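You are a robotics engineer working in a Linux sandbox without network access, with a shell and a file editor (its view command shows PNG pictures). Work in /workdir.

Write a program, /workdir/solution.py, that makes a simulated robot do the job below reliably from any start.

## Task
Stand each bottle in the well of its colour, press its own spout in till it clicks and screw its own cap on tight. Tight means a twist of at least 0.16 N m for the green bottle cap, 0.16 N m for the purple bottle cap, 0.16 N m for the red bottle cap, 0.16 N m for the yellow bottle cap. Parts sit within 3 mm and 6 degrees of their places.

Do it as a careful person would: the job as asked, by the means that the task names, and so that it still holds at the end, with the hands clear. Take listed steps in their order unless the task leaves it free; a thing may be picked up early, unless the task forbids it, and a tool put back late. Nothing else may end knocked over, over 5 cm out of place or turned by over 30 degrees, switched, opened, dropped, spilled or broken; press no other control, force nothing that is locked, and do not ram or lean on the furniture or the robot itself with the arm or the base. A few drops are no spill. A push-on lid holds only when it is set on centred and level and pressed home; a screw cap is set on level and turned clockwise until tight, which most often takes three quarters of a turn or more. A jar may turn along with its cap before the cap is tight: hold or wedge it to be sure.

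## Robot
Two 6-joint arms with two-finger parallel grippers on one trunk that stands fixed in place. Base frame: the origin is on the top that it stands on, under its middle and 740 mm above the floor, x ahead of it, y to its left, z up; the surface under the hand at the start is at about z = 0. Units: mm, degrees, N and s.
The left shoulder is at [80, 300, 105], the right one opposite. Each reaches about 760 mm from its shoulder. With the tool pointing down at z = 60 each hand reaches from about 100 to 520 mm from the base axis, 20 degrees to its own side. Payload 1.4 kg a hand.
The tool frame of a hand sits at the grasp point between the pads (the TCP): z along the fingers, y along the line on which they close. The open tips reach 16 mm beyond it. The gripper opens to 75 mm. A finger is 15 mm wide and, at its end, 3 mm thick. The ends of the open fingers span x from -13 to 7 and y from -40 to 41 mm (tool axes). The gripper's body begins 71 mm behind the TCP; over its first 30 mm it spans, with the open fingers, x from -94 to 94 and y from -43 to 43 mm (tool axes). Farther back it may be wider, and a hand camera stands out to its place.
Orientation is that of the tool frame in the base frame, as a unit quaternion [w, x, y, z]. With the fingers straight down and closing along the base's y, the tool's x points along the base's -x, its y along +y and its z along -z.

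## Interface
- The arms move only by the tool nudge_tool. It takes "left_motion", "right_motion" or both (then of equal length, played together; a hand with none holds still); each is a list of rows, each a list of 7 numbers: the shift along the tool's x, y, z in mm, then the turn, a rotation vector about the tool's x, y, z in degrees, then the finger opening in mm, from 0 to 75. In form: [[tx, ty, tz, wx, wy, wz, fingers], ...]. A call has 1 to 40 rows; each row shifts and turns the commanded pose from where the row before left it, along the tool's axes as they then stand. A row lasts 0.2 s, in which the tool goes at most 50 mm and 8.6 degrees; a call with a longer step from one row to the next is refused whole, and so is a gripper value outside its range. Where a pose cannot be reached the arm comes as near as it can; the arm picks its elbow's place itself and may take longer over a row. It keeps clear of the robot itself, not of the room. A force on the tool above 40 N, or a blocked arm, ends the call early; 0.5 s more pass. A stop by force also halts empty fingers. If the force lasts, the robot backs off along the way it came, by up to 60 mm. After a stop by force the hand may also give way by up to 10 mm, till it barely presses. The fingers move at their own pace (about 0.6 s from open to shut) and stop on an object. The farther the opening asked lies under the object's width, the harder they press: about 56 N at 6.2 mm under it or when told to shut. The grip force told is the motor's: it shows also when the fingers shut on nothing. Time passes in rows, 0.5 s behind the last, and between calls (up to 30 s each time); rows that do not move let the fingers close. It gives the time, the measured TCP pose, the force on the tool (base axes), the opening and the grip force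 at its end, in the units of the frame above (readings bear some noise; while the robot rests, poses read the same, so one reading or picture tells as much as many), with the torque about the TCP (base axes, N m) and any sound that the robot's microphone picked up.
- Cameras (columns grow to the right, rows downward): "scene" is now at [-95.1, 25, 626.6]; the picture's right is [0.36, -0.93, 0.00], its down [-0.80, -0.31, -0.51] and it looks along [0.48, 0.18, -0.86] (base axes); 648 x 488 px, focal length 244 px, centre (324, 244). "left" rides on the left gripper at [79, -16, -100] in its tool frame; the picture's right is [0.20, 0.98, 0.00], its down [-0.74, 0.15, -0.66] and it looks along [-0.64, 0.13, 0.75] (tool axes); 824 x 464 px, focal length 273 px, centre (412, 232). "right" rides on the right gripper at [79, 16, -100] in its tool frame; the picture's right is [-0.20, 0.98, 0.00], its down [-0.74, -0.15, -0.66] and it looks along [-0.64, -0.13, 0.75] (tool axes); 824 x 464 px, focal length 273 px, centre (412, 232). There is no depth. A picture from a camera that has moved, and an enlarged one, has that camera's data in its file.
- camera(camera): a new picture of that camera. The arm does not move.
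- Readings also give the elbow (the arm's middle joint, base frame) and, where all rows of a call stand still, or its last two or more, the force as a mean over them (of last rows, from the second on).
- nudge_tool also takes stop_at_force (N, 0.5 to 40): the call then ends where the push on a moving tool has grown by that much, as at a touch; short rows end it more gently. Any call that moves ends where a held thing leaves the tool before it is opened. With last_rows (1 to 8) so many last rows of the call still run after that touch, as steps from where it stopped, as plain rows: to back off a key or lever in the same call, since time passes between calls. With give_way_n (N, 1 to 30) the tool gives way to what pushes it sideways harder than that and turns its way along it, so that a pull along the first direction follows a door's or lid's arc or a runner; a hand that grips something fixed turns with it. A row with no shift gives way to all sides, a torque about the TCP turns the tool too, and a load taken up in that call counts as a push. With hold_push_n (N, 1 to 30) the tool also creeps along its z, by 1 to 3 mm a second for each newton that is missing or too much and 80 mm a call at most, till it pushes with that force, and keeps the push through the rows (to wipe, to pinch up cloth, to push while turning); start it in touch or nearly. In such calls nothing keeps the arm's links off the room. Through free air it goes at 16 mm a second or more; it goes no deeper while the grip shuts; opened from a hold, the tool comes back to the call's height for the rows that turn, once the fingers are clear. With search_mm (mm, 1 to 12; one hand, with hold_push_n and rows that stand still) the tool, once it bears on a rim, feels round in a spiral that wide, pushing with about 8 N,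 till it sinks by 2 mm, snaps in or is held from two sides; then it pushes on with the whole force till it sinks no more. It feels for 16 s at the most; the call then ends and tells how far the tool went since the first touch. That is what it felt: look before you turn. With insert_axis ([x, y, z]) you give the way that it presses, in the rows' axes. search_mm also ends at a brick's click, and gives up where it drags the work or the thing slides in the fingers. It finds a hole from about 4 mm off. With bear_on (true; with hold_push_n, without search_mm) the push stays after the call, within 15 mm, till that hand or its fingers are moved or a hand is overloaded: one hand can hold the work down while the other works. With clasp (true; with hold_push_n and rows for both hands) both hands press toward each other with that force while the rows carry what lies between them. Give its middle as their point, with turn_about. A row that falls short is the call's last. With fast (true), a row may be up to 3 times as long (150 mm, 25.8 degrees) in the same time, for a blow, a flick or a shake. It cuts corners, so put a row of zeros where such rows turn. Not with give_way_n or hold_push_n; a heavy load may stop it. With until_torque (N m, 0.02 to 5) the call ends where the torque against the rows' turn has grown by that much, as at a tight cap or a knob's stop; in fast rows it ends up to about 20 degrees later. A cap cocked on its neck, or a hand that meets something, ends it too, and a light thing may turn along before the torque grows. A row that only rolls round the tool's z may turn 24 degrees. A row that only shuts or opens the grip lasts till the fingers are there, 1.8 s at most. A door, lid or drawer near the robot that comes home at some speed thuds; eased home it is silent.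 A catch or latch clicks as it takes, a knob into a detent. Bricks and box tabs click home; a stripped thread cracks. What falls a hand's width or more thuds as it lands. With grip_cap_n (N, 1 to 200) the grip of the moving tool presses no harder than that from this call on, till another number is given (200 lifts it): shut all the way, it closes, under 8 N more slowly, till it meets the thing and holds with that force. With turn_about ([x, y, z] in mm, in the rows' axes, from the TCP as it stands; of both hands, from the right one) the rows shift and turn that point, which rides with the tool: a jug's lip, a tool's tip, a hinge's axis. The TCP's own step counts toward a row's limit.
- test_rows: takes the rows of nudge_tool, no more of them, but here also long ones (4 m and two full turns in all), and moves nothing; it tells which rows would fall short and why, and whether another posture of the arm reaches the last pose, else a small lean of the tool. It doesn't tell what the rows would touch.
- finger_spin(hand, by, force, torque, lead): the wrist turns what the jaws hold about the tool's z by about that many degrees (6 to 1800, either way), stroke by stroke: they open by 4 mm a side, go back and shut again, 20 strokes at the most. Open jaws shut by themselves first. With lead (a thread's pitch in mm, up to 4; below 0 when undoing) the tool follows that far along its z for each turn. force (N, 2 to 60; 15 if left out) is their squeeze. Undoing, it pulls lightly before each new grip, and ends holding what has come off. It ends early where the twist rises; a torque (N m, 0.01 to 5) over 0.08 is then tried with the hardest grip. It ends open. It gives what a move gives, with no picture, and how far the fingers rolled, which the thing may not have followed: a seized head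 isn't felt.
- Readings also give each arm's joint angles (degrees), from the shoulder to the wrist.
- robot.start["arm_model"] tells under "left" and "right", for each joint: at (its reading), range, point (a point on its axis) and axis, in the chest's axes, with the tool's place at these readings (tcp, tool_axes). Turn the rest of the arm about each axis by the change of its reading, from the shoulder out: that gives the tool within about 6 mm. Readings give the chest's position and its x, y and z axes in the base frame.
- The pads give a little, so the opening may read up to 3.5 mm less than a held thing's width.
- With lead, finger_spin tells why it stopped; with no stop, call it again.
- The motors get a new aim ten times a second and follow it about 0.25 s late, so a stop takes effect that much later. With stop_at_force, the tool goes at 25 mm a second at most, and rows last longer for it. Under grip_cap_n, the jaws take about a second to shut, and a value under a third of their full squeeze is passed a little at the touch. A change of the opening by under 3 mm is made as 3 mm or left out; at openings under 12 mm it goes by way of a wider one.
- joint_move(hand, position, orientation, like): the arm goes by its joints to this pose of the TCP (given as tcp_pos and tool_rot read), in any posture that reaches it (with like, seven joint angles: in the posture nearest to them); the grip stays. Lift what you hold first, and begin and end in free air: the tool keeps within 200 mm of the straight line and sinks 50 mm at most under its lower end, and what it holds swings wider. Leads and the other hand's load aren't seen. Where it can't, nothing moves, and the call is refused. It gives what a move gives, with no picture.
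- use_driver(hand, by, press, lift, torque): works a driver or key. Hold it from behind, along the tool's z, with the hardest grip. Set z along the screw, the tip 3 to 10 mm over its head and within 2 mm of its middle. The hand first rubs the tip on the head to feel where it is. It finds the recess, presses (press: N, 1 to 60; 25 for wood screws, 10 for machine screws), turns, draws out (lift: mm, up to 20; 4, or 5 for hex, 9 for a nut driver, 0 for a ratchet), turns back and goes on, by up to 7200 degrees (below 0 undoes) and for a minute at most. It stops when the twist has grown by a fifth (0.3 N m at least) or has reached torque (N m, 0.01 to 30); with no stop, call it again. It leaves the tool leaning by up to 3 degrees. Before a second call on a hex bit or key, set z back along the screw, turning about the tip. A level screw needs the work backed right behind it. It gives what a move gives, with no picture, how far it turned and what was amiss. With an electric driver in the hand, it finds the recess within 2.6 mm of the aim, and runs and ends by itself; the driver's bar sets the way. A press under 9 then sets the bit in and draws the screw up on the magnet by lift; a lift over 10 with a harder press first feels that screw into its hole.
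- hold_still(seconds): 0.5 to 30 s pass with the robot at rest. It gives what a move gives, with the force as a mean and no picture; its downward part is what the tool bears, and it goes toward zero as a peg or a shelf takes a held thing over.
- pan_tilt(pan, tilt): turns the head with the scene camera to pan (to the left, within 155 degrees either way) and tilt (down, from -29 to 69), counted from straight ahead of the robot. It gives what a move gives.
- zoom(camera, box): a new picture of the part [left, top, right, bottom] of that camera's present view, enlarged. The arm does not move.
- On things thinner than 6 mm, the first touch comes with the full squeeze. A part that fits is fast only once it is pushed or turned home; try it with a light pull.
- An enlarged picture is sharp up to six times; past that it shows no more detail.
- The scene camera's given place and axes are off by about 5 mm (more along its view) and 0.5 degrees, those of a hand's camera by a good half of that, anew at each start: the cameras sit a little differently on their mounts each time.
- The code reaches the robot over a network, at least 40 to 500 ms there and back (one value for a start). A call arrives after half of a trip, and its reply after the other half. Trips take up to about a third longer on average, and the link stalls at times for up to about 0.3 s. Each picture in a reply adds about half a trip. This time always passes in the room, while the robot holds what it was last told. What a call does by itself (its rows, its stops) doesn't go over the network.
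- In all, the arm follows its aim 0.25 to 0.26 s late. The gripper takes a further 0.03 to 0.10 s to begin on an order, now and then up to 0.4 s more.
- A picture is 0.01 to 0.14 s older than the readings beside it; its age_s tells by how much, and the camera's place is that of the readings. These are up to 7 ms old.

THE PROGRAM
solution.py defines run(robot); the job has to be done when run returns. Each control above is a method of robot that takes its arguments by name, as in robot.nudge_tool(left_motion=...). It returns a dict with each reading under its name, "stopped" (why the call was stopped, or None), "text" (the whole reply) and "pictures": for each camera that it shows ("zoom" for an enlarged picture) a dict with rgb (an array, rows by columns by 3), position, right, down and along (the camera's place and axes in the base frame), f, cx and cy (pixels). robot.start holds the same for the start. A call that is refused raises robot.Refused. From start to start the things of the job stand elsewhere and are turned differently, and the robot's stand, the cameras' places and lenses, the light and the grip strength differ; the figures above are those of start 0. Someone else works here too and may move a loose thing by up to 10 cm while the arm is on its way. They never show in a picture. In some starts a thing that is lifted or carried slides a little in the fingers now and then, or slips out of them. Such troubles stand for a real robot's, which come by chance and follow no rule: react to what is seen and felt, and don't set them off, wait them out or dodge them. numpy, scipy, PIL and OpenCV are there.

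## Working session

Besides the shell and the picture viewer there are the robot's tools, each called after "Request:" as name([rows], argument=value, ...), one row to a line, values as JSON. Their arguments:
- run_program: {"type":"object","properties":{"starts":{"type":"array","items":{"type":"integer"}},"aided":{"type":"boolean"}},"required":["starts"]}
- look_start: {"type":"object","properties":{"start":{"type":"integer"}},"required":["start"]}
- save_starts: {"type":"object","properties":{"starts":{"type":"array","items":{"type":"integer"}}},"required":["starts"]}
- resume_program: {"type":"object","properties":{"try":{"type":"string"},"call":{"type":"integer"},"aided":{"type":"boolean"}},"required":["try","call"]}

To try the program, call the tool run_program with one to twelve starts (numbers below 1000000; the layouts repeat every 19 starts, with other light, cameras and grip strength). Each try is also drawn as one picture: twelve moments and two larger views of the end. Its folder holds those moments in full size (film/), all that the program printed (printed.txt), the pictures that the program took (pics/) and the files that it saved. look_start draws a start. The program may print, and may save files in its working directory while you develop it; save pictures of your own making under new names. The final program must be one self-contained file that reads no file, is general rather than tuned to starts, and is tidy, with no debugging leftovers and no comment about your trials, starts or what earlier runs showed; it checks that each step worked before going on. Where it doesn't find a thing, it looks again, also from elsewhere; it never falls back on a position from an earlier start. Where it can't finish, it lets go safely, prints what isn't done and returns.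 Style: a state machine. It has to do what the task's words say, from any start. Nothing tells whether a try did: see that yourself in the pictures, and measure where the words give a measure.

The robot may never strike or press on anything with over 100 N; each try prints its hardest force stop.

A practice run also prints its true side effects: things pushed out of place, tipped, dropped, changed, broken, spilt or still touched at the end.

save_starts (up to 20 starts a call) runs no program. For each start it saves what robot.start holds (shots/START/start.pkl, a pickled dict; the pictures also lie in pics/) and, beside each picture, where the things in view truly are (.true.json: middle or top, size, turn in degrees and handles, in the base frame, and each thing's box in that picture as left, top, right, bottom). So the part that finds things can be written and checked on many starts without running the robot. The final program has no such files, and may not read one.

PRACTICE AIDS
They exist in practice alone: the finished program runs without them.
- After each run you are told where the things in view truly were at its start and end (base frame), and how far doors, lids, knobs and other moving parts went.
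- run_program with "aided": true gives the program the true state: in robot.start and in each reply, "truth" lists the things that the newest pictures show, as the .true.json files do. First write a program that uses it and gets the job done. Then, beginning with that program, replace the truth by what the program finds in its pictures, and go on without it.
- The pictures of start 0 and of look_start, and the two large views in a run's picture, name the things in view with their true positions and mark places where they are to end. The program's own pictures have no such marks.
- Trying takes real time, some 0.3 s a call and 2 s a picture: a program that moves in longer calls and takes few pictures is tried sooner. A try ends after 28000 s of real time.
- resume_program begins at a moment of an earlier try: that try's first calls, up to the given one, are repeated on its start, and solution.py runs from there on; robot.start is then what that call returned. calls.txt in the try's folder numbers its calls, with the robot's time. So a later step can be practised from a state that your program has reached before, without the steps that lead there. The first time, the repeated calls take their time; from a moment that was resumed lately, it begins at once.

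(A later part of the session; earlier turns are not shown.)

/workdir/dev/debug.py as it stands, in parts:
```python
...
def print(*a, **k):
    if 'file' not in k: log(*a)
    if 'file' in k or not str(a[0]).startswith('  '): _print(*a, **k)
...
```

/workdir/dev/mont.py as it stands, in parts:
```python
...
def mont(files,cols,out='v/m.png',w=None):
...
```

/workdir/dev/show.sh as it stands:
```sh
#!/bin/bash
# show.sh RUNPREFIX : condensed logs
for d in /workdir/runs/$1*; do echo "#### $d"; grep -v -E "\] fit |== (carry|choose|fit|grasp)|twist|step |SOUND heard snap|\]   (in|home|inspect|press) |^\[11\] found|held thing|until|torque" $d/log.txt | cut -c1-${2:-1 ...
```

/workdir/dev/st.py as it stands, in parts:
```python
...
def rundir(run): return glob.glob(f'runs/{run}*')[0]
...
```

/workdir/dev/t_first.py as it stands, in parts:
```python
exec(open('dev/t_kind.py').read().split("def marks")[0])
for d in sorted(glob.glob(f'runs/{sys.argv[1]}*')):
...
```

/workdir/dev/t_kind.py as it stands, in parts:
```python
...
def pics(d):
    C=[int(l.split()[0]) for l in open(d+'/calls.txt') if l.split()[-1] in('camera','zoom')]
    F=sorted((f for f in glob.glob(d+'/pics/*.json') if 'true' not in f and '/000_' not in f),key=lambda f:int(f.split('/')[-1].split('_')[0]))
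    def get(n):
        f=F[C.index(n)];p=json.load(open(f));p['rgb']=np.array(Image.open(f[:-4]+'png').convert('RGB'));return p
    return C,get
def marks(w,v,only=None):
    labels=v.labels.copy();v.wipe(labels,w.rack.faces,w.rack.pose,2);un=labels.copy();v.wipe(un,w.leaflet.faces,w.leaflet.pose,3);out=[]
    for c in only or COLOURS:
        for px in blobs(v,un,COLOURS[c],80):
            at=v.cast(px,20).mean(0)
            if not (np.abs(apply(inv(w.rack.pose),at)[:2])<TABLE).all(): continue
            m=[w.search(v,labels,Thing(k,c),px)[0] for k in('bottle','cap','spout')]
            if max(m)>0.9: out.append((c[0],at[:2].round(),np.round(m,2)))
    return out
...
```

Request:
run_program(starts=[168,156,159,163,161,152,153,154,155,157,158,160])

```text
start 168: the program ran to its end; ended at 1778 s after 921 calls; force stops 0; side effects: none; picture: runs/046_start168/film.png
truly, at the start (base frame, mm): green bottle middle [179.0, 579.0, 44.0], turned -129.0 degrees; purple bottle middle [386.0, 621.0, 44.0], turned -41.0 degrees; red bottle middle [353.0, 286.0, 44.0], turned -140.0 degrees; yellow bottle middle [366.0, 554.0, 44.0], turned 98.0 degrees; green spout middle [285.0, 249.0, 24.0], turned 9.0 degrees; green bottle cap middle [393.0, 381.0, 16.0], turned 56.0 degrees; purple spout middle [338.0, 3.0, 11.0], turned 39.0 degrees; purple bottle cap middle [303.0, 95.0, 16.0], turned 101.0 degrees; red bottle cap middle [462.0, -87.0, 16.0], turned -138.0 degrees; yellow spout middle [359.0, 218.0, 11.0], turned 150.0 degrees; yellow bottle cap middle [66.0, 121.0, 16.0], turned -3.0 degrees; bottle leaflet middle [570.0, 274.0, 133.0], turned -85.0 degrees; spout board middle [208.0, 40.0, 8.0], turned -90.0 degrees
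truly, at the end (base frame, mm): green bottle middle [288.0, 458.0, 52.0], turned 177.0 degrees; purple bottle middle [288.0, 386.0, 52.0], turned -93.0 degrees; red bottle middle [288.0, 314.0, 52.0], turned 177.0 degrees; yellow bottle middle [288.0, 242.0, 52.0], turned 88.0 degrees; green bottle cap middle [288.0, 458.0, 101.0], turned 146.0 degrees; purple bottle cap middle [288.0, 386.0, 101.0], turned 145.0 degrees; red bottle cap middle [288.0, 314.0, 101.0], turned -111.0 degrees; yellow bottle cap middle [288.0, 242.0, 101.0], turned -153.0 degrees
All bottles stand in their wells, with spouts in and caps tight.
calls 921 done gb pb rb yb gc pc rc yc gs ps rs ys

start 156: the program ran to its end; ended at 1763 s after 991 calls; force stops 0; side effects: none; picture: runs/046_start156/film.png
truly, at the start (base frame, mm): green bottle middle [294.0, 461.0, 44.0], turned 31.0 degrees; purple bottle middle [659.0, 442.0, 44.0], turned -116.0 degrees; red bottle middle [363.0, 351.0, 44.0], turned 180.0 degrees; green spout middle [297.0, 141.0, 11.0], turned -116.0 degrees; green bottle cap middle [560.0, 96.0, 16.0], turned 51.0 degrees; purple spout middle [324.0, -50.0, 11.0], turned -56.0 degrees; purple bottle cap middle [264.0, 241.0, 16.0], turned 139.0 degrees; red spout middle [492.0, 9.0, 11.0], turned -106.0 degrees; red bottle cap middle [359.0, 249.0, 16.0], turned 14.0 degrees; yellow spout middle [509.0, 365.0, 11.0], turned -144.0 degrees; yellow bottle cap middle [237.0, -170.0, 16.0], turned -142.0 degrees; spout board middle [175.0, 23.0, 8.0], turned -135.0 degrees; bottle leaflet middle [675.0, -52.0, 133.0], turned -141.0 degrees
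truly, at the end (base frame, mm): green bottle middle [528.0, 262.0, 52.0], turned -47.0 degrees; purple bottle middle [477.0, 211.0, 52.0], turned -138.0 degrees; red bottle middle [426.0, 160.0, 52.0], turned 133.0 degrees; yellow bottle middle [375.0, 109.0, 52.0], turned -48.0 degrees; green bottle cap middle [528.0, 262.0, 101.0], turned 146.0 degrees; purple bottle cap middle [477.0, 211.0, 101.0], turned 136.0 degrees; red bottle cap middle [426.0, 160.0, 101.0], turned 103.0 degrees; yellow bottle cap middle [375.0, 109.0, 101.0], turned -134.0 degrees
carry: the right arm was stopped: stopped in row 4 (right hand): the held thing left the tool; the commanded pose is now the measured one
All bottles stand in their wells, with spouts in and caps tight.
calls 991 done gb pb rb yb gc pc rc yc gs ps rs ys

start 159: the program ran to its end; ended at 1918 s after 1027 calls; force stops 0; side effects: none; picture: runs/046_start159/film.png
truly, at the start (base frame, mm): green bottle middle [587.0, 325.0, 44.0], turned 69.0 degrees; purple bottle middle [360.0, 241.0, 44.0], turned -123.0 degrees; red bottle middle [641.0, 183.0, 44.0], turned 118.0 degrees; yellow bottle middle [777.0, 362.0, 44.0], turned 159.0 degrees; green spout middle [286.0, 146.0, 11.0], turned 137.0 degrees; green bottle cap middle [337.0, -7.0, 16.0], turned -116.0 degrees; purple spout middle [268.0, 16.0, 11.0], turned -76.0 degrees; purple bottle cap middle [412.0, 32.0, 16.0], turned 137.0 degrees; red spout middle [318.0, -97.0, 11.0], turned 178.0 degrees; red bottle cap middle [296.0, 315.0, 16.0], turned -169.0 degrees; yellow spout middle [446.0, 348.0, 11.0], turned -18.0 degrees; yellow bottle cap middle [138.0, 108.0, 16.0], turned -62.0 degrees; spout board middle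 [175.0, 23.0, 8.0], turned -135.0 degrees; bottle leaflet middle [702.0, -13.0, 133.0], turned -140.0 degrees
truly, at the end (base frame, mm): green bottle middle [528.0, 262.0, 52.0], turned 42.0 degrees; purple bottle middle [477.0, 211.0, 52.0], turned -138.0 degrees; red bottle middle [426.0, 160.0, 52.0], turned 42.0 degrees; yellow bottle middle [375.0, 109.0, 52.0], turned 132.0 degrees; green bottle cap middle [528.0, 262.0, 101.0], turned 163.0 degrees; purple bottle cap middle [477.0, 211.0, 101.0], turned -166.0 degrees; red bottle cap middle [426.0, 160.0, 101.0], turned 163.0 degrees; yellow bottle cap middle [375.0, 109.0, 101.0], turned -137.0 degrees
grasp: the fingers closed to 0.0 mm on the yellow bottle
All bottles stand in their wells, with spouts in and caps tight.
calls 1027 done gb pb rb yb gc pc rc yc gs ps rs ys

start 163: the program ran to its end; ended at 1914 s after 945 calls; force stops 0; side effects: none; picture: runs/046_start163/film.png
truly, at the start (base frame, mm): green bottle middle [710.0, 383.0, 44.0], turned -13.0 degrees; purple bottle middle [787.0, 237.0, 44.0], turned 112.0 degrees; red bottle middle [439.0, 294.0, 44.0], turned 54.0 degrees; yellow bottle middle [567.0, 173.0, 44.0], turned -116.0 degrees; green spout middle [83.0, -103.0, 11.0], turned 153.0 degrees; green bottle cap middle [344.0, 279.0, 16.0], turned 159.0 degrees; purple spout middle [304.0, -54.0, 11.0], turned 166.0 degrees; purple bottle cap middle [523.0, 117.0, 16.0], turned -137.0 degrees; red spout middle [396.0, 27.0, 11.0], turned 171.0 degrees; red bottle cap middle [201.0, -141.0, 16.0], turned -146.0 degrees; yellow spout middle [300.0, 186.0, 11.0], turned 77.0 degrees; yellow bottle cap middle [429.0, -25.0, 16.0], turned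 26.0 degrees; bottle leaflet middle [587.0, -61.0, 133.0], turned -134.0 degrees; spout board middle [175.0, 23.0, 8.0], turned -135.0 degrees
truly, at the end (base frame, mm): green bottle middle [528.0, 262.0, 52.0], turned -47.0 degrees; purple bottle middle [477.0, 211.0, 52.0], turned 42.0 degrees; red bottle middle [426.0, 160.0, 52.0], turned 43.0 degrees; yellow bottle middle [375.0, 109.0, 52.0], turned -137.0 degrees; green bottle cap middle [528.0, 262.0, 101.0], turned 164.0 degrees; purple bottle cap middle [477.0, 211.0, 101.0], turned 159.0 degrees; red bottle cap middle [426.0, 160.0, 101.0], turned -122.0 degrees; yellow bottle cap middle [375.0, 109.0, 101.0], turned 154.0 degrees
All bottles stand in their wells, with spouts in and caps tight.
calls 945 done gb pb rb yb gc pc rc yc gs ps rs ys

start 161: the program ran to its end; ended at 1828 s after 937 calls; force stops 0; side effects: none; picture: runs/046_start161/film.png
truly, at the start (base frame, mm): green bottle middle [562.0, 421.0, 44.0], turned 115.0 degrees; purple bottle middle [764.0, 355.0, 44.0], turned -175.0 degrees; red bottle middle [678.0, 427.0, 44.0], turned 42.0 degrees; yellow bottle middle [630.0, 496.0, 44.0], turned 109.0 degrees; green spout middle [436.0, -165.0, 11.0], turned 36.0 degrees; green bottle cap middle [267.0, -57.0, 16.0], turned 112.0 degrees; purple spout middle [146.0, 125.0, 11.0], turned -179.0 degrees; purple bottle cap middle [479.0, 333.0, 16.0], turned -163.0 degrees; red spout middle [329.0, 222.0, 11.0], turned 156.0 degrees; red bottle cap middle [240.0, -112.0, 16.0], turned -44.0 degrees; yellow spout middle [476.0, 117.0, 11.0], turned -32.0 degrees; yellow bottle cap middle [403.0, -25.0, 16.0], turned -63.0 degrees; spout board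 middle [175.0, 23.0, 8.0], turned -135.0 degrees; bottle leaflet middle [725.0, 18.0, 133.0], turned -127.0 degrees
truly, at the end (base frame, mm): green bottle middle [528.0, 262.0, 52.0], turned 42.0 degrees; purple bottle middle [477.0, 211.0, 52.0], turned 132.0 degrees; red bottle middle [426.0, 160.0, 52.0], turned -47.0 degrees; yellow bottle middle [375.0, 109.0, 52.0], turned 42.0 degrees; green bottle cap middle [528.0, 262.0, 101.0], turned 163.0 degrees; purple bottle cap middle [477.0, 211.0, 101.0], turned 148.0 degrees; red bottle cap middle [426.0, 160.0, 101.0], turned -129.0 degrees; yellow bottle cap middle [375.0, 109.0, 101.0], turned -134.0 degrees
All bottles stand in their wells, with spouts in and caps tight.
calls 937 done gb pb rb yb gc pc rc yc gs ps rs ys

start 152: the program ran to its end; ended at 1678 s after 887 calls; force stops 0; side effects: none; picture: runs/046_start152/film.png
truly, at the start (base frame, mm): green bottle middle [603.0, 465.0, 44.0], turned 75.0 degrees; purple bottle middle [599.0, 290.0, 44.0], turned -133.0 degrees; red bottle middle [306.0, 174.0, 44.0], turned 180.0 degrees; yellow bottle middle [714.0, 129.0, 44.0], turned -63.0 degrees; green spout middle [423.0, 56.0, 11.0], turned -80.0 degrees; green bottle cap middle [482.0, 36.0, 16.0], turned 28.0 degrees; purple spout middle [455.0, 103.0, 11.0], turned 150.0 degrees; purple bottle cap middle [585.0, 119.0, 16.0], turned -50.0 degrees; red spout middle [364.0, 3.0, 11.0], turned -162.0 degrees; red bottle cap middle [239.0, 224.0, 16.0], turned 122.0 degrees; yellow spout middle [262.0, -6.0, 11.0], turned 135.0 degrees; yellow bottle cap middle [204.0, -147.0, 16.0], turned -46.0 degrees; bottle leaflet middle [557.0, -139.0, 133.0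], turned -129.0 degrees; spout board middle [140.0, -13.0, 8.0], turned -135.0 degrees
truly, at the end (base frame, mm): green bottle middle [492.0, 226.0, 52.0], turned 42.0 degrees; purple bottle middle [441.0, 175.0, 52.0], turned -137.0 degrees; red bottle middle [390.0, 124.0, 52.0], turned 133.0 degrees; yellow bottle middle [339.0, 74.0, 52.0], turned -47.0 degrees; green bottle cap middle [492.0, 226.0, 101.0], turned 163.0 degrees; purple bottle cap middle [441.0, 175.0, 101.0], turned -108.0 degrees; red bottle cap middle [390.0, 124.0, 101.0], turned 118.0 degrees; yellow bottle cap middle [339.0, 74.0, 101.0], turned -123.0 degrees
All bottles stand in their wells, with spouts in and caps tight.
calls 887 done gb pb rb yb gc pc rc yc gs ps rs ys

start 153: the program ran to its end; ended at 1762 s after 934 calls; force stops 0; side effects: none; picture: runs/046_start153/film.png
truly, at the start (base frame, mm): green bottle middle [642.0, 331.0, 44.0], turned -105.0 degrees; purple bottle middle [497.0, 57.0, 44.0], turned 44.0 degrees; red bottle middle [495.0, 347.0, 44.0], turned 28.0 degrees; yellow bottle middle [366.0, 192.0, 44.0], turned 108.0 degrees; green spout middle [280.0, 144.0, 11.0], turned -3.0 degrees; green bottle cap middle [250.0, 200.0, 16.0], turned -116.0 degrees; purple spout middle [258.0, -192.0, 11.0], turned -5.0 degrees; purple bottle cap middle [371.0, 23.0, 16.0], turned -153.0 degrees; red spout middle [436.0, 7.0, 11.0], turned -89.0 degrees; red bottle cap middle [359.0, -212.0, 16.0], turned -107.0 degrees; yellow spout middle [335.0, 66.0, 24.0], turned 168.0 degrees; yellow bottle cap middle [410.0, -74.0, 16.0], turned -106.0 degrees; bottle leaflet middle [670.0, -80.0, 133.0], turned -136.0 degrees; spout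 board middle [140.0, -13.0, 8.0], turned -135.0 degrees
truly, at the end (base frame, mm): green bottle middle [492.0, 226.0, 52.0], turned -138.0 degrees; purple bottle middle [441.0, 175.0, 52.0], turned 42.0 degrees; red bottle middle [390.0, 124.0, 52.0], turned -48.0 degrees; yellow bottle middle [339.0, 73.0, 52.0], turned 133.0 degrees; green bottle cap middle [492.0, 226.0, 101.0], turned 162.0 degrees; purple bottle cap middle [441.0, 175.0, 101.0], turned -172.0 degrees; red bottle cap middle [390.0, 124.0, 101.0], turned -122.0 degrees; yellow bottle cap middle [339.0, 73.0, 101.0], turned -121.0 degrees
All bottles stand in their wells, with spouts in and caps tight.
calls 934 done gb pb rb yb gc pc rc yc gs ps rs ys

start 154: the program ran to its end; ended at 2013 s after 946 calls; force stops 0; side effects: none; picture: runs/046_start154/film.png
truly, at the start (base frame, mm): green bottle middle [202.0, -108.0, 44.0], turned 128.0 degrees; purple bottle middle [169.0, 34.0, 44.0], turned -168.0 degrees; red bottle middle [410.0, -373.0, 44.0], turned -10.0 degrees; yellow bottle middle [241.0, -323.0, 44.0], turned 63.0 degrees; green spout middle [552.0, -340.0, 11.0], turned 57.0 degrees; green bottle cap middle [397.0, -148.0, 16.0], turned 56.0 degrees; purple spout middle [687.0, -335.0, 11.0], turned 21.0 degrees; purple bottle cap middle [472.0, -174.0, 16.0], turned 59.0 degrees; red spout middle [736.0, -425.0, 11.0], turned 11.0 degrees; red bottle cap middle [679.0, -492.0, 16.0], turned -88.0 degrees; yellow spout middle [465.0, -589.0, 11.0], turned -44.0 degrees; yellow bottle cap middle [734.0, -569.0, 16.0], turned 146.0 degrees; spout board middle [543.0, -532.0, 8.0], turned -45.0 degrees; bottle leaflet middle [584.0,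 -19.0, 133.0], turned -39.0 degrees
truly, at the end (base frame, mm): green bottle middle [304.0, -180.0, 52.0], turned 132.0 degrees; purple bottle middle [355.0, -231.0, 52.0], turned 132.0 degrees; red bottle middle [406.0, -281.0, 52.0], turned 42.0 degrees; yellow bottle middle [457.0, -332.0, 52.0], turned 42.0 degrees; green bottle cap middle [304.0, -180.0, 101.0], turned 58.0 degrees; purple spout middle [355.0, -231.0, 102.0], turned 138.0 degrees; purple bottle cap middle [355.0, -231.0, 101.0], turned -105.0 degrees; red spout middle [406.0, -281.0, 102.0], turned 47.0 degrees; red bottle cap middle [406.0, -281.0, 101.0], turned -114.0 degrees; yellow spout middle [457.0, -332.0, 102.0], turned -119.0 degrees; yellow bottle cap middle [457.0, -332.0, 101.0], turned -165.0 degrees; spout board middle [543.0, -532.0, 8.0], turned -45.0 degrees
All bottles stand in their wells, with spouts in and caps tight.
calls 946 done gb pb rb yb gc pc rc yc gs ps rs ys

start 155: the program ran to its end; ended at 1685 s after 925 calls; force stops 0; side effects: none; picture: runs/046_start155/film.png
truly, at the start (base frame, mm): green bottle middle [310.0, 334.0, 44.0], turned -74.0 degrees; purple bottle middle [559.0, 164.0, 44.0], turned -25.0 degrees; red bottle middle [534.0, 397.0, 44.0], turned -136.0 degrees; yellow bottle middle [696.0, 376.0, 44.0], turned -126.0 degrees; green spout middle [349.0, 149.0, 11.0], turned -124.0 degrees; green bottle cap middle [197.0, -58.0, 16.0], turned -105.0 degrees; purple spout middle [97.0, -103.0, 11.0], turned 61.0 degrees; purple bottle cap middle [357.0, -13.0, 16.0], turned 112.0 degrees; red spout middle [201.0, -191.0, 11.0], turned -63.0 degrees; red bottle cap middle [256.0, 213.0, 16.0], turned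 16.0 degrees; yellow spout middle [246.0, -106.0, 11.0], turned 147.0 degrees; yellow bottle cap middle [277.0, -2.0, 16.0], turned 59.0 degrees; spout board middle [175.0, 23.0, 8.0], turned -135.0 degrees; bottle leaflet middle [736.0, 10.0, 133.0], turned -131.0 degrees
truly, at the end (base frame, mm): green bottle middle [528.0, 262.0, 52.0], turned -138.0 degrees; purple bottle middle [477.0, 211.0, 52.0], turned -48.0 degrees; red bottle middle [426.0, 160.0, 52.0], turned 133.0 degrees; yellow bottle middle [375.0, 109.0, 52.0], turned -137.0 degrees; green bottle cap middle [528.0, 262.0, 101.0], turned 102.0 degrees; purple bottle cap middle [477.0, 211.0, 101.0], turned -153.0 degrees; red bottle cap middle [426.0, 160.0, 101.0], turned 148.0 degrees; yellow bottle cap middle [375.0, 109.0, 101.0], turned 179.0 degrees
All bottles stand in their wells, with spouts in and caps tight.
calls 925 done gb pb rb yb gc pc rc yc gs ps rs ys

start 157: the program ran to its end; ended at 1639 s after 756 calls; force stops 0; side effects: none; picture: runs/046_start157/film.png
truly, at the start (base frame, mm): green bottle middle [452.0, 63.0, 44.0], turned -134.0 degrees; purple bottle middle [286.0, 209.0, 44.0], turned -109.0 degrees; red bottle middle [496.0, 171.0, 44.0], turned 20.0 degrees; yellow bottle middle [423.0, 273.0, 44.0], turned 84.0 degrees; green spout middle [10.0, 89.0, 11.0], turned -82.0 degrees; green bottle cap middle [223.0, 138.0, 16.0], turned -180.0 degrees; purple spout middle [284.0, -332.0, 11.0], turned 55.0 degrees; purple bottle cap middle [473.0, -40.0, 16.0], turned 62.0 degrees; red spout middle [186.0, 84.0, 11.0], turned 60.0 degrees; red bottle cap middle [346.0, -65.0, 16.0], turned 161.0 degrees; yellow spout middle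 [432.0, -114.0, 11.0], turned -156.0 degrees; yellow bottle cap middle [280.0, -205.0, 16.0], turned -52.0 degrees; bottle leaflet middle [541.0, -208.0, 133.0], turned -138.0 degrees; spout board middle [34.0, -119.0, 8.0], turned -135.0 degrees
truly, at the end (base frame, mm): green bottle middle [385.0, 120.0, 52.0], turned -136.0 degrees; purple bottle middle [335.0, 69.0, 52.0], turned -137.0 degrees; red bottle middle [284.0, 19.0, 52.0], turned -47.0 degrees; yellow bottle middle [233.0, -33.0, 52.0], turned 43.0 degrees; green spout middle [30.0, 65.0, 12.0], turned -165.0 degrees; green bottle cap middle [223.0, 138.0, 16.0], turned -180.0 degrees; purple bottle cap middle [335.0, 69.0, 101.0], turned 161.0 degrees; red bottle cap middle [284.0, 19.0, 101.0], turned -136.0 degrees; yellow bottle cap middle [233.0, -33.0, 101.0], turned -167.0 degrees; spout board middle [34.0, -119.0, 8.0], turned -135.0 degrees
grasp: the fingers closed to 0.0 mm on the green spout
approach: the left arm has no free way
choose: the left arm has no free way
approach: the right arm was stopped: out of reach
Not done: green cap, green spout
calls 756 done gb pb rb yb pc rc yc ps rs ys

start 158: the program ran to its end; ended at 1696 s after 873 calls; force stops 0; side effects: none; picture: runs/046_start158/film.png
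truly, at the start (base frame, mm): green bottle middle [322.0, 231.0, 44.0], turned 0.0 degrees; purple bottle middle [478.0, 83.0, 44.0], turned -38.0 degrees; red bottle middle [545.0, 312.0, 44.0], turned 97.0 degrees; yellow bottle middle [409.0, 260.0, 44.0], turned 141.0 degrees; green spout middle [300.0, -222.0, 11.0], turned 7.0 degrees; green bottle cap middle [389.0, 27.0, 16.0], turned -162.0 degrees; purple spout middle [219.0, -102.0, 11.0], turned 131.0 degrees; purple bottle cap middle [429.0, -47.0, 16.0], turned -40.0 degrees; red spout middle [292.0, 182.0, 11.0], turned -36.0 degrees; red bottle cap middle [363.0, -82.0, 16.0], turned 87.0 degrees; yellow spout middle [52.0, 86.0, 11.0], turned -175.0 degrees; yellow bottle cap middle [232.0, -184.0, 16.0], turned 7.0 degrees; bottle leaflet middle [567.0, -130.0, 133.0], turned -134.0 degrees; spout board middle [140.0, -13.0, 8.0], turned -135.0 degrees
truly, at the end (base frame, mm): green bottle middle [492.0, 226.0, 52.0], turned -48.0 degrees; purple bottle middle [441.0, 175.0, 52.0], turned -46.0 degrees; red bottle middle [390.0, 124.0, 52.0], turned 42.0 degrees; yellow bottle middle [339.0, 74.0, 52.0], turned 132.0 degrees; green bottle cap middle [492.0, 226.0, 101.0], turned 154.0 degrees; purple bottle cap middle [441.0, 175.0, 101.0], turned -75.0 degrees; red bottle cap middle [390.0, 124.0, 101.0], turned 162.0 degrees; yellow bottle cap middle [339.0, 74.0, 101.0], turned 165.0 degrees
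All bottles stand in their wells, with spouts in and caps tight.
calls 873 done gb pb rb yb gc pc rc yc gs ps rs ys

start 160: the program ran to its end; ended at 2010 s after 999 calls; force stops 3, the hardest at 54 N; side effects: none; picture: runs/046_start160/film.png
truly, at the start (base frame, mm): green bottle middle [275.0, 70.0, 44.0], turned 50.0 degrees; purple bottle middle [210.0, -119.0, 44.0], turned 84.0 degrees; red bottle middle [229.0, 35.0, 44.0], turned -50.0 degrees; yellow bottle middle [134.0, 187.0, 44.0], turned 89.0 degrees; green spout middle [569.0, -79.0, 11.0], turned -116.0 degrees; green bottle cap middle [312.0, -345.0, 16.0], turned 36.0 degrees; purple spout middle [597.0, -147.0, 11.0], turned 26.0 degrees; purple bottle cap middle [380.0, -447.0, 16.0], turned 19.0 degrees; red spout middle [656.0, -533.0, 11.0], turned -163.0 degrees; red bottle cap middle [755.0, -323.0, 16.0], turned -155.0 degrees; yellow spout middle [447.0, 26.0, 11.0], turned -84.0 degrees; yellow bottle cap middle [544.0, -283.0, 16.0], turned -18.0 degrees; spout board middle [543.0, -390.0, 8.0], turned -45.0 degrees; bottle leaflet middle [617.0, 132.0, 133.0], turned -45.0 degrees
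truly, at the end (base frame, mm): green bottle middle [304.0, -38.0, 52.0], turned 133.0 degrees; purple bottle middle [355.0, -89.0, 52.0], turned 132.0 degrees; red bottle middle [405.0, -140.0, 52.0], turned -45.0 degrees; yellow bottle middle [457.0, -191.0, 52.0], turned 42.0 degrees; green bottle cap middle [304.0, -38.0, 101.0], turned -150.0 degrees; purple spout middle [355.0, -89.0, 102.0], turned 108.0 degrees; purple bottle cap middle [355.0, -89.0, 101.0], turned -91.0 degrees; red spout middle [405.0, -140.0, 102.0], turned 129.0 degrees; red bottle cap middle [790.0, -208.0, 16.0], turned -53.0 degrees; yellow spout middle [457.0, -191.0, 102.0], turned 93.0 degrees; yellow bottle cap middle [457.0, -191.0, 101.0], turned -97.0 degrees; spout board middle [543.0, -390.0, 8.0], turned -45.0 degrees
lay_down: the left arm was stopped: stopped in row 2 (left hand): the force on the tool passed its limit at 46 N (the readings are from after the stop); the commanded pose is now the measured one
lay_down: the left arm was stopped: stopped in row 2 (left hand): the force on the tool passed its limit at 54 N (the readings are from after the stop); the commanded pose is now the measured one
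lay_down: the left arm was stopped: stopped in row 2 (left hand): the force on the tool passed its limit at 51 N (the readings are from after the stop); the commanded pose is now the measured one
recover: the left arm has no free way
carry: the right arm was stopped: stopped in row 6 (right hand): the held thing left the tool; the commanded pose is now the measured one
Not done: red cap
calls 999 done gb pb rb yb gc pc yc gs ps rs ys
```

```bash
cd /workdir && sh dev/show.sh 046_start157 200 | tail -70
```

```text
#### /workdir/runs/046_start157
[0] == fold t=0 cpu=0
[2] == survey t=9 cpu=0
[12] == calibrate t=0 cpu=11
[27] == calibrate t=0 cpu=16
[42] == approach green bottle right  cost 2.1 w36 o50.0 pitch 60 t=0 cpu=22
[87] == approach purple bottle right  cost 2.1 w36 o50.0 pitch 60 t=0 cpu=27
[133] == approach yellow bottle left  cost 2.1 w36 o50.0 pitch 70 t=0 cpu=32
[163]   wiggled [ 1.4 -0.4 16.1] [0.9, 0.3, -1.1]
[172] == approach red bottle left  cost 2.3 w36 o50.0 pitch 70 t=0 cpu=38
[210] == approach red spout left  cost 4.6 w20.4 o34.4 pitch 70 t=0 cpu=41
[244]   wiggled [0.1 0.5 1.9] [-0.7, 0.7, 0.1]
[249] changed purple cap [473.2 -43.   15.8] [478.5 -58.5  15.8] dot -0.2 ev 0.00
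[249] == press t=0 cpu=44
[271] changed purple cap [478.5 -58.5  15.8] [474.3 -43.3  15.8] dot -0.1 ev 0.23
[271] == approach purple spout right  cost 4.7 w20.4 o34.4 pitch 60 t=0 cpu=45
[305] == press t=0 cpu=60
[326] == approach green spout right stage cost 22.7 w13.5 o20.5 pitch 60 t=0 cpu=64
[350] grasp: the fingers closed to 0.0 mm on the green spout
[350] == recover t=593 cpu=72
[353] changed green spout [ 8.7 88.8 10.2] [-62.3  69.1  10.2] dot 1.0 ev 0.00
[356] == approach green spout left  cost 24.3 w20.4 o34.4 pitch 50 t=0 cpu=81
[357] approach: the left arm has no free way
[357] == recover t=617 cpu=108
[360] == approach green spout left  cost 27.3 w20.4 o34.4 pitch 50 t=0 cpu=119
[365] changed green spout [-59.2  66.7  10.2] [37.6 59.3 10.2] dot 1.0 ev 0.00
[365] choose: the left arm has no free way
[365] == recover t=0 cpu=154
[367] == approach yellow spout right stage cost 8.3 w20.4 o34.4 pitch 90 t=0 cpu=173
[388] == lay_down t=758 cpu=178
[402] == approach yellow spout left  cost 5.0 w20.4 o34.4 pitch 80 t=0 cpu=179
[442] == press t=0 cpu=182
[467] == approach green spout left stage cost 16.7 w32 o46.0 pitch 45 t=0 cpu=190
[470] changed green spout [36.6 59.7 10.2] [33.5 65.5 10.2] dot 0.8 ev 0.00
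[472] == approach green spout left stage cost 17.9 w13.5 o20.5 pitch 60 t=0 cpu=199
[476] == approach green spout left stage cost 23.1 w13.5 o29.5 pitch 60 t=0 cpu=206
[480] == approach green spout left stage cost 22.3 w13.5 o29.5 pitch 60 t=0 cpu=215
[484] == approach green spout left stage cost 22.6 w13.5 o29.5 pitch 60 t=0 cpu=223
[488] == approach green spout left stage cost 22.4 w13.5 o29.5 pitch 60 t=0 cpu=233
[492] == approach green spout left stage cost 22.4 w13.5 o29.5 pitch 60 t=0 cpu=241
[496] == approach green spout left stage cost 22.4 w13.5 o29.5 pitch 60 t=0 cpu=248
[500] == approach green spout left stage cost 22.9 w13.5 o29.5 pitch 60 t=0 cpu=256
[504] == approach red cap right  cost 4.2 w32 o46.0 pitch 80 t=0 cpu=259
[506] STOP None [('right hand out of reach, approached as far as the arm can', 'row 11 (row 11: joint 4 at its end (1 is at the shoulder); short by 23.0 mm and 6.0 degrees)')]
[506] approach: the right arm was stopped: out of reach
[506] == recover t=1048 cpu=259
[510] == approach yellow cap right  cost 4.1 w32 o46.0 pitch 70 t=0 cpu=260
[538] == screw t=0 cpu=262
[578] == approach purple cap right  cost 4.8 w32 o46.0 pitch 50 t=0 cpu=266
[622] == screw t=0 cpu=268
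[674] == approach red cap right  cost 5.8 w32 o56.0 pitch 60 t=0 cpu=269
[707] == screw t=0 cpu=274
[756] == report t=1638 cpu=276
[756] Not done: green cap, green spout
```

```bash
cd /workdir && sh dev/show.sh 046_start160 220 | tail -60; cat src/50_arm.py
```

```text
[216] == approach green bottle left stage cost 10.7 w36 o50.0 pitch 60 t=0 cpu=50
[231] == lay_down t=426 cpu=53
[237] STOP stopped in row 2 (left hand): the force on the tool passed its limit at 46 N (the readings are from after the stop); the commanded pose is now the measured one []
[237] lay_down: the left arm was stopped: stopped in row 2 (left hand): the force on the tool passed its limit at 46 N (the readings are from after the stop); the commanded pose is now the measured one
[237] == recover t=432 cpu=53
[240] == lay_down t=438 cpu=55
[246] STOP stopped in row 2 (left hand): the force on the tool passed its limit at 54 N (the readings are from after the stop); the commanded pose is now the measured one []
[246] lay_down: the left arm was stopped: stopped in row 2 (left hand): the force on the tool passed its limit at 54 N (the readings are from after the stop); the commanded pose is now the measured one
[246] == recover t=444 cpu=56
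[248] == lay_down t=447 cpu=57
[254] STOP stopped in row 2 (left hand): the force on the tool passed its limit at 51 N (the readings are from after the stop); the commanded pose is now the measured one []
[254] lay_down: the left arm was stopped: stopped in row 2 (left hand): the force on the tool passed its limit at 51 N (the readings are from after the stop); the commanded pose is now the measured one
[254] == recover t=453 cpu=58
[254] recover: the left arm has no free way
[254] == recover t=453 cpu=58
[260] found green bottle [332.6  32.8  18. ] tilt 90 ev 0.00
[260] == approach green bottle right  cost 7.8 w36 o43.0 pitch 70 t=0 cpu=59
[299]   wiggled [-0.6 -0.5 15.1] [0.3, -0.7, -0.7]
[308] == approach purple spout left  cost 4.2 w20.4 o34.4 pitch 70 t=0 cpu=62
[338] == press t=0 cpu=63
[360] == approach yellow spout left  cost 8.5 w20.4 o36.4 pitch 70 t=0 cpu=64
[392]   wiggled [ 0.8 -0.9  4.2] [-1.9, 2.2, 1.9]
[399]   wiggled [-2.6  3.9  5.9] [-1.9, 1.9, -0.5]
[401]   wiggled [-0.8  2.5  4.9] [-1.1, 1.2, -0.1]
[408]   wiggled [ 1.4 -4.1  8.7] [-1.5, 2.0, 0.1]
[421]   wiggled [-0.5  0.   4. ] [-2.1, 1.7, -0.9]
[423]   wiggled [-0.1 -0.6  2.8] [-2.2, 1.8, -0.6]
[428] == press t=0 cpu=67
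[455] == approach green spout left stage cost 11.3 w32 o46.0 pitch 45 t=0 cpu=75
[479] == lay_down t=834 cpu=79
[489] == approach green spout left  cost 4.1 w20.4 o34.4 pitch 70 t=0 cpu=80
[527]   wiggled [-1.8  0.6  0.8] [-0.5, 0.1, 0.6]
[532] == press t=0 cpu=82
[547] == approach red spout right stage cost 12.2 w20.4 o36.4 pitch 40 t=0 cpu=87
[574] == lay_down t=982 cpu=91
[588] == approach red spout left  cost 4.6 w20.4 o34.4 pitch 60 t=0 cpu=92
[616]   wiggled [-0.7  0.4  1.3] [-0.7, 0.9, 0.2]
[621] == press t=0 cpu=94
[642] == approach green cap right  cost 4.9 w32 o46.0 pitch 60 t=0 cpu=96
[681] == screw t=0 cpu=97
[737] == approach yellow cap right  cost 5.8 w32 o46.0 pitch 60 t=0 cpu=101
[781] == screw t=0 cpu=103
[833] == approach purple cap right  cost 7.4 w32 o46.0 pitch 40 t=0 cpu=104
[871] == screw t=0 cpu=106
[926] == approach red cap right stage cost 14.0 w32 o56.0 pitch 35 t=0 cpu=111
[949] == recover t=1754 cpu=117
[952] found red cap [ 791.9 -203.5   15.8] tilt 90 ev 1.74
[955] == approach red cap right stage cost 17.2 w32 o39.0 pitch 34 t=0 cpu=123
[960] == approach red cap right stage cost 17.0 w32 o39.0 pitch 34 t=0 cpu=130
[964] == approach red cap right stage cost 17.1 w32 o39.0 pitch 34 t=0 cpu=135
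[968] == approach red cap right stage cost 16.5 w32 o39.0 pitch 34 t=0 cpu=141
[972] == approach red cap right stage cost 16.8 w32 o39.0 pitch 34 t=0 cpu=146
[976] == approach red cap right stage cost 16.5 w32 o39.0 pitch 34 t=0 cpu=152
[980] == approach red cap right stage cost 16.5 w32 o39.0 pitch 34 t=0 cpu=160
[984] == approach red cap right stage cost 16.3 w32 o39.0 pitch 34 t=0 cpu=165
[988] == approach red cap right stage cost 16.7 w32 o39.0 pitch 34 t=0 cpu=172
[992] == approach red cap right stage cost 16.5 w32 o39.0 pitch 34 t=0 cpu=178
[996] == approach red cap right stage cost 16.7 w32 o39.0 pitch 34 t=0 cpu=183
[999] == report t=2010 cpu=184
[999] Not done: red cap


# ---------------------------------------------------------------- an arm

LOWEST = np.array([-140, -30, -71, -86.5, -80, -115])           # joint limits, with some reserve
HIGHEST = np.array([140, 112, 80, 86.5, 80, 115])
STIFFNESS = np.array([80, 80, 80, 10, 10, 10])                  # of the joints, N m / rad
STRETCHED = -60.0                                               # with a straighter elbow the arm is unsteady
FOLDED = np.array([0, -20, 12, 82, 0, 0])
SWINGS = np.array([58, 45, 30, 15, 0])                          # outward, to park a folded arm
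OPEN = 75.0
MOUNT_DOUBT = np.diag([4, 4, 4, 0.3, 0.3, 0.3])**2

# How far an arm may truly be from its readings: its stand, its joints' zeros, its hand, three
# sags under its own weight, and what changes from one posture to the next.
ERROR_SPREAD = np.array([12, 12, 4, 0.6, 0.6, 1, 0.5, 1, 1, 3, 3, 3, 3, 3, 3, 1, 1, 1, 0.3, 0.7, 0.4,
                         0.5, 0.5, 0.5, 0.12, 0.12, 0.12])
STAND, ZEROS, HAND, SAG, PASSING = (slice(*ends) for ends in ((0, 6), (6, 12), (12, 18), (18, 21), (21, 27)))


def finger_pieces(width, back=-4.0):
    """The two fingers as convex pieces in the tool's frame, from their tips to z = back."""
    thick, edge = 2.7 + 0.168 * (16 - back), -4.3 - 0.907 * (16 - back)
    corners = np.array([[7, 0, 15.1], [6.1, 0, 16], [6.1, 2.7, 16], [7, 2.7, 15.1], [-4.3, 0, 16], [-4.3, 2.7, 16],
                        [7, 0, back], [7, thick, back], [edge, 0, back], [edge, thick - 1, back]])
    return [(corners + [0, width / 2, 0]) * [1, side, 1] for side in (1, -1)]


def joint_reserve(q):
    return np.nan_to_num(np.minimum(q - LOWEST, HIGHEST - q).min(-1), nan=-99)


def raised(tools, rise, back):
    """The tool lifted, and by a share of that drawn back."""
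    way = np.array([0, 0, 1]) - back * tools[..., :3, Z] * [1, 1, 0]
    return shift(*np.moveaxis(way * np.asarray(rise)[..., None], -1, 0)) @ tools


class Arm:
    """Moves one arm, and learns from its camera where its hand truly is."""

    def __init__(self, robot, side):
        self.robot, self.side = robot, side
        self.sign = 1 if side == 'left' else -1
        self.base = shift(60, 300 * self.sign, 105)
        self.note(robot.start)
        self.aim = self.reading                                 # the commanded pose
        self.aim_known = True
        self.bias = np.zeros(6)                                 # what the joints' aims must lead by
        self.opening, self.heard = OPEN, ''
        self.first_q = self.q
        self.parkings = FOLDED + np.outer(self.sign * SWINGS, np.eye(6)[0])
        self.parking = self.parkings[0]
        picture = robot.start['pictures'][side]
        self.mount = self.given_mount = inv(self.reading) @ camera_pose(picture)
        self.white = white_of(picture['rgb'])
        self.errors, self.covariance = np.zeros(len(ERROR_SPREAD)), np.diag(ERROR_SPREAD**2)
        self.mount_known = self.calibrated = False
        self.calibrations = 0

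    def note(self, reply):
        rotation = Rotation.from_quat(np.roll(reply[self.side + '_tool_rot'], -1))
        self.reply, self.reading = reply, make_pose(rotation, reply[self.side + '_tcp_pos'])

    @property
    def q(self):
        return solve_chain(inv(self.base) @ self.reading)

    @property
    def pose(self):
        return self.tool(self.q)

    @property
    def aimed_q(self):
        return solve_chain(inv(self.base) @ self.aim)

    @property
    def width(self):
        return self.reply[self.side + '_grip_width']

    @property
    def parked(self):
        return np.abs(self.q - self.parking).max() < 5

    def joint_errors(self, q, errors):
        shoulder, pitch, yaw = np.radians([q[..., 1], q[..., 1:4].sum(-1), q[..., 4]])
        sag = np.zeros_like(q)
        sag[..., [1, 3, 4]] = np.stack([np.sin(shoulder), np.cos(pitch) * np.cos(yaw), np.sin(pitch) * np.sin(yaw)], -1)
        return errors[ZEROS] + sag * np.insert(errors[SAG], [0, 1, 3], 0)

    def frames(self, q, errors=None):
        """The true frames of upper arm, forearm, wrist and tool at these joint readings."""
        errors = self.errors if errors is None else errors
        *links, tool = self.base @ twist(errors[STAND]) @ np.array(chain(q + self.joint_errors(q, errors)))
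        return *links, tool @ twist(errors[HAND] + errors[PASSING])

    def tool(self, q, errors=None):
        return self.frames(q, errors)[3]

    def solids(self, q):
        upper, fore, _, tool = self.frames(q)
        return [solid(60, 60, 0, 320, 60, upper), solid(165, 45, -40, 105, 0, fore @ shift(125)),
                solid(105, 65, -270, 18, 0, tool @ shift(-5))]

    def joints(self, pose):
        """The joint readings at which the tool truly has this pose."""
        stand, hand = self.base @ twist(self.errors[STAND]), twist(self.errors[HAND] + self.errors[PASSING])
        q = solve_chain(inv(stand) @ pose @ inv(hand))
        return q - self.joint_errors(q - self.joint_errors(q, self.errors), self.errors)

    def camera_doubt(self, q):
        """How the camera's pose depends on the arm's errors, and its covariance."""
        poses = np.array([self.tool(q, self.errors + step) @ self.mount
                          for step in np.vstack([0 * self.errors, 0.01 * np.eye(len(self.errors))])])
        slope = untwist(poses[1:] @ inv(poses[0]))
        slope[:, :3] = poses[1:, :3, 3] - poses[0, :3, 3]
        slope = slope.T / 0.01
        return slope, slope @ self.covariance @ slope.T

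    def forget_posture(self):
        self.errors[PASSING] = self.covariance[PASSING] = self.covariance[:, PASSING] = 0
        drift = 0.0002 * ERROR_SPREAD**2
        drift[PASSING] = ERROR_SPREAD[PASSING]**2
        self.covariance += np.diag(drift)

    def learn(self, fit):
        """Takes in where a picture showed the camera to be (a Kalman update)."""
        slope, doubt = self.camera_doubt(self.q)
        gain = self.covariance @ slope.T @ inv(doubt)
        self.errors += gain @ fit.step
        self.covariance -= gain @ (doubt - fit.covariance) @ gain.T

    def find_mount(self):
        """Finds how the camera sits on the hand from the fingertips' outline, if that is clear."""
        fingers = Thing('fingers')
        fingers.faces = [(finger_pieces(self.width, -25), DARK)]
        picture = take_picture(self.robot, self.side, self.mount, np.vstack(finger_pieces(self.width, 6)), 7)
        view = View(picture, self.white, self.mount)
        fits = [Fit(view, [(fingers, np.eye(4), FIXED)], MOUNT_DOUBT, (4, 3, 2, 1, 0.5, 0.5), first)
                for first in np.vstack([np.zeros(6), 4 * np.eye(6)[:3], -4 * np.eye(6)[:3]])]
        best = max(fits, key=lambda fit: fit.agreement[0])
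        if best.agreement[0] > 0.6:
            self.mount, self.mount_known = best.camera, True

    def sees(self, q, point):
        """In which of the postures the point is well within the camera's picture."""
        x, y, z = apply(inv(self.tool(q) @ self.mount), point).T
        return (np.abs(x) < 1.3 * z) & (np.abs(y) < 0.7 * z)

    def view(self, points=None, margin=0.0):
        """A picture from the hand, enlarged to the given points and a margin round them."""
        picture = take_picture(self.robot, self.side, self.pose @ self.mount, points, margin)
        self.reading = camera_pose(picture) @ inv(self.given_mount)
        view = View(picture, self.white, self.pose @ self.mount)
        view.wipe(view.labels, [(finger_pieces(self.width, -50), DARK | PLAIN)], self.pose, 1)
        return view

    def command(self, path, openings=None, **options):
        """Sends joint aims, one to a row. Says whether all rows were played."""
        poses = self.base @ chain(path)[3]
        openings = np.broadcast_to(self.opening if openings is None else openings, len(poses))
        self.opening = float(openings[-1])
        steps = untwist(inv(np.concatenate([[self.aim], poses[:-1]])) @ poses)
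        rows = np.column_stack([steps, openings]).tolist()
        for first in range(0, len(rows), 40):
            self.note(self.robot.nudge_tool(**{self.side + '_motion': rows[first:first + 40]}, **options))
            self.heard += self.reply.get('heard') or ''
            if self.reply['stopped'] or any('out of reach' in key for key in self.reply):
                self.aim, self.aim_known = self.reading, False
                return False
        self.aim = poses[-1]
        return True

    def rows_through(self, corners, pace=25.0):
        """Joint aims from the present one through the corners, at most `pace` mm apart."""
        rows = [self.aimed_q]
        for corner in corners:
            poses = chain(np.linspace(rows[-1], corner, 9))[3]
            steps = untwist(inv(poses[:-1]) @ poses[1:])
            count = 8 * max(norm(steps[:, :3]).max() / pace, norm(steps[:, 3:]).max() / 7.5)
            count = max(count, np.abs(corner - rows[-1]).max() / 7.5, 1)
            rows += list(np.linspace(rows[-1], corner, int(np.ceil(count)) + 1)[1:])
        return np.array(rows[1:])

    def move(self, corners, pace=25.0):
        if joint_reserve(np.array(corners)).min() < -5:
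            raise Trouble(f'a pose is out of the {self.side} arm\'s reach')
        if not self.command(self.rows_through(list(corners) + [corners[-1]], pace)):
            raise Trouble(f'the {self.side} arm was stopped: {self.reply["stopped"] or "out of reach"}')

    def follow(self, path):
        """Travels along a planned way, resting a moment at each corner."""
        self.bias = np.zeros(6)
        self.move(np.repeat(path, 2, 0))
        if not self.aim_known:
            goal = self.base @ chain(path[-1])[3]
            self.note(self.robot.joint_move(
                hand=self.side, position=goal[:3, 3].tolist(),
                orientation=np.roll(Rotation.from_matrix(goal[:3, :3]).as_quat(), 1).tolist()))
            self.aim, self.aim_known = goal, True

    def slide(self, goal, pace=8.0):
        """Moves the tool along a straight line."""
        start = self.tool(self.aimed_q - self.bias)
        step = untwist(inv(start) @ goal)
        if norm(step[:3]) > 90 or norm(step[3:]) > 20:
            raise Trouble(f'the {self.side} hand is not where it should be')
        shares = np.linspace(0, 1, int(norm(step[:3]) / pace) + 2)[1:]
        self.move(self.joints(np.array([start @ twist(share * step) for share in shares])) + self.bias, 2 * pace)

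    def settle(self, goal, tolerance, tries=8):
        """Works the tool onto a pose against the joints' friction, by damped least squares."""
        weights = np.array([1, 1, 1, 3, 3, 3])
        for _ in range(tries):
            miss = untwist(inv(self.pose) @ goal)
            if norm(miss[:3]) < tolerance and norm(miss[3:]) < 0.7:
                break
            slope = weights * untwist(inv(self.pose) @ self.tool(self.q + 0.01 * np.eye(6))) / 0.01
            step = np.linalg.solve(slope @ slope.T + 0.5 * np.eye(6), slope @ (weights * miss))
            self.bias = np.clip(self.bias + 0.6 * step / max(1, np.abs(step).max() / 2), -2.5, 2.5)
            self.move([self.joints(goal) + self.bias])

    def lead_for(self, q, force):
        """How far the joints' aims must lead for the tool to push with this force."""
        moved = self.tool(q + 0.01 * np.eye(6))[:, :3, 3] - self.tool(q)[:3, 3]
        return np.degrees(np.asarray(force) @ (moved.T / np.radians(0.01) / 1000) / STIFFNESS)

    def twist_about(self, point):
        """The torque that the hand feels about the vertical through a point."""
        lever = (self.pose[:3, 3] - point) / 1000
        return self.reply[self.side + '_moment'][Z] + np.cross(lever, self.reply[self.side + '_mean force'])[Z]

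    def relax(self):
        """Takes the aim back to where the hand is, so that it doesn't jump when it lets go."""
        self.bias = np.zeros(6)
        self.move([self.q])

    def lift(self):
        """Goes up from wherever the hand is, or up and back, as far as it can reach."""
        start = max(self.pose, self.tool(self.aimed_q - self.bias), key=lambda pose: pose[Z, 3])
        for rise, back in grid([35, 15], [0, 0.5, 1.5]):
            goal = raised(start, rise, back)
            if joint_reserve(self.joints(goal)) > -1.5:
                return self.slide(goal)

    def grip(self, opening, **options):
        if abs(opening - self.opening) > 2.9 or options:
            self.command([self.aimed_q] * 3, opening, **options)
```

```bash
cd /workdir && sed -n '/^\[326\] ==/,/^\[367\] ==/p' runs/046_start157/log.txt | cut -c1-200; cat > /tmp/m.py <<'EOF'
exec(open('dev/t_kind.py').read().split("def marks")[0])
d=rundir(sys.argv[1]);C,get=pics(d);a,b=int(sys.argv[2]),int(sys.argv[3])
ns=[n for n in C if a<=n<=b];print(ns);ims=[]
for n in ns:
    im=get(n)['rgb'].copy();cv2.putText(im,str(n),(10,40),0,1.3,(255,0,0),3);ims.append(im)
mont(ims,int(sys.argv[4]) if len(sys.argv)>4 else 3,w=int(sys.argv[5]) if len(sys.argv)>5 else 600)
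EOF
cp /tmp/m.py dev/pm.py; python dev/pm.py 046_start157 320 366
```

```text
[326] == approach green spout right stage cost 22.7 w13.5 o20.5 pitch 60 t=0 cpu=64
[330] fit [-0.1 -0.   0.   0.  -0.1  0. ] [0.9 0.8 0.6] green cap:0.96 green spout:0.92
[333] fit [-0.1 -0.  -0.3 -0.  -0.   0. ] [0.9 0.9 0.7] green spout:0.81
[333] == grasp green spout right stage cost 22.1 w13.5 o20.5 pitch 60 t=0 cpu=72
[350] grasp: the fingers closed to 0.0 mm on the green spout
[350] == recover t=593 cpu=72
[353] changed green spout [ 8.7 88.8 10.2] [-62.3  69.1  10.2] dot 1.0 ev 0.00
[353] fit [-0.  -0.  -0.1  0.  -0.   0. ] [0.9 0.9 0.7] green spout:0.70
[353] == choose t=0 cpu=73
[356] fit [ 0.5  0.1  0.4  0.   0.  -0. ] [0.7 0.8 0.5] rack:0.42 board:0.61 green bottle:0.40 purple bottle:0.31 red bottle:0.42 yellow bottle:0.47 green cap:0.96 purple cap:0.96 red cap:0.94 yellow 
[356] == approach green spout left  cost 24.3 w20.4 o34.4 pitch 50 t=0 cpu=81
[357] approach: the left arm has no free way
[357] == recover t=617 cpu=108
[359] fit [0. 0. 0. 0. 0. 0.] [0.9 1.2 0.7] 
[359] == choose t=0 cpu=108
[360] fit [ 0.4  0.1  0.4  0.   0.  -0. ] [0.8 0.8 0.5] rack:0.42 board:0.62 green bottle:0.40 purple bottle:0.32 red bottle:0.44 yellow bottle:0.49 green cap:0.96 purple cap:0.96 red cap:0.94 yellow 
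[360] == approach green spout left  cost 27.3 w20.4 o34.4 pitch 50 t=0 cpu=119
[362] fit [-1.8  1.2 -1.1  0.7 -0.4  0. ] [0.2 0.5 0.6] rack:0.57 green bottle:0.39 purple bottle:0.34 red bottle:0.30 yellow bottle:0.40 green cap:0.77 yellow cap:0.51 green spout:0.83
[365] changed green spout [-59.2  66.7  10.2] [37.6 59.3 10.2] dot 1.0 ev 0.00
[365] fit [-0.1 -0.  -0.   0.1  0.  -0. ] [0.7 0.7 0.7] rack:0.79 green spout:0.83
[365] == choose t=0 cpu=128
[365] choose: the left arm has no free way
[365] == recover t=0 cpu=154
[365] == choose t=0 cpu=154
[367] fit [ 0.4 -0.   0.6  0.   0.  -0. ] [0.7 0.8 0.5] rack:0.46 board:0.63 green bottle:0.41 purple bottle:0.30 red bottle:0.43 yellow bottle:0.51 green cap:0.92 purple cap:0.97 red cap:0.94 yellow 
[367] == approach yellow spout right stage cost 8.3 w20.4 o34.4 pitch 90 t=0 cpu=173
[324, 326, 330, 333, 353, 356, 359, 360, 362, 365]
```

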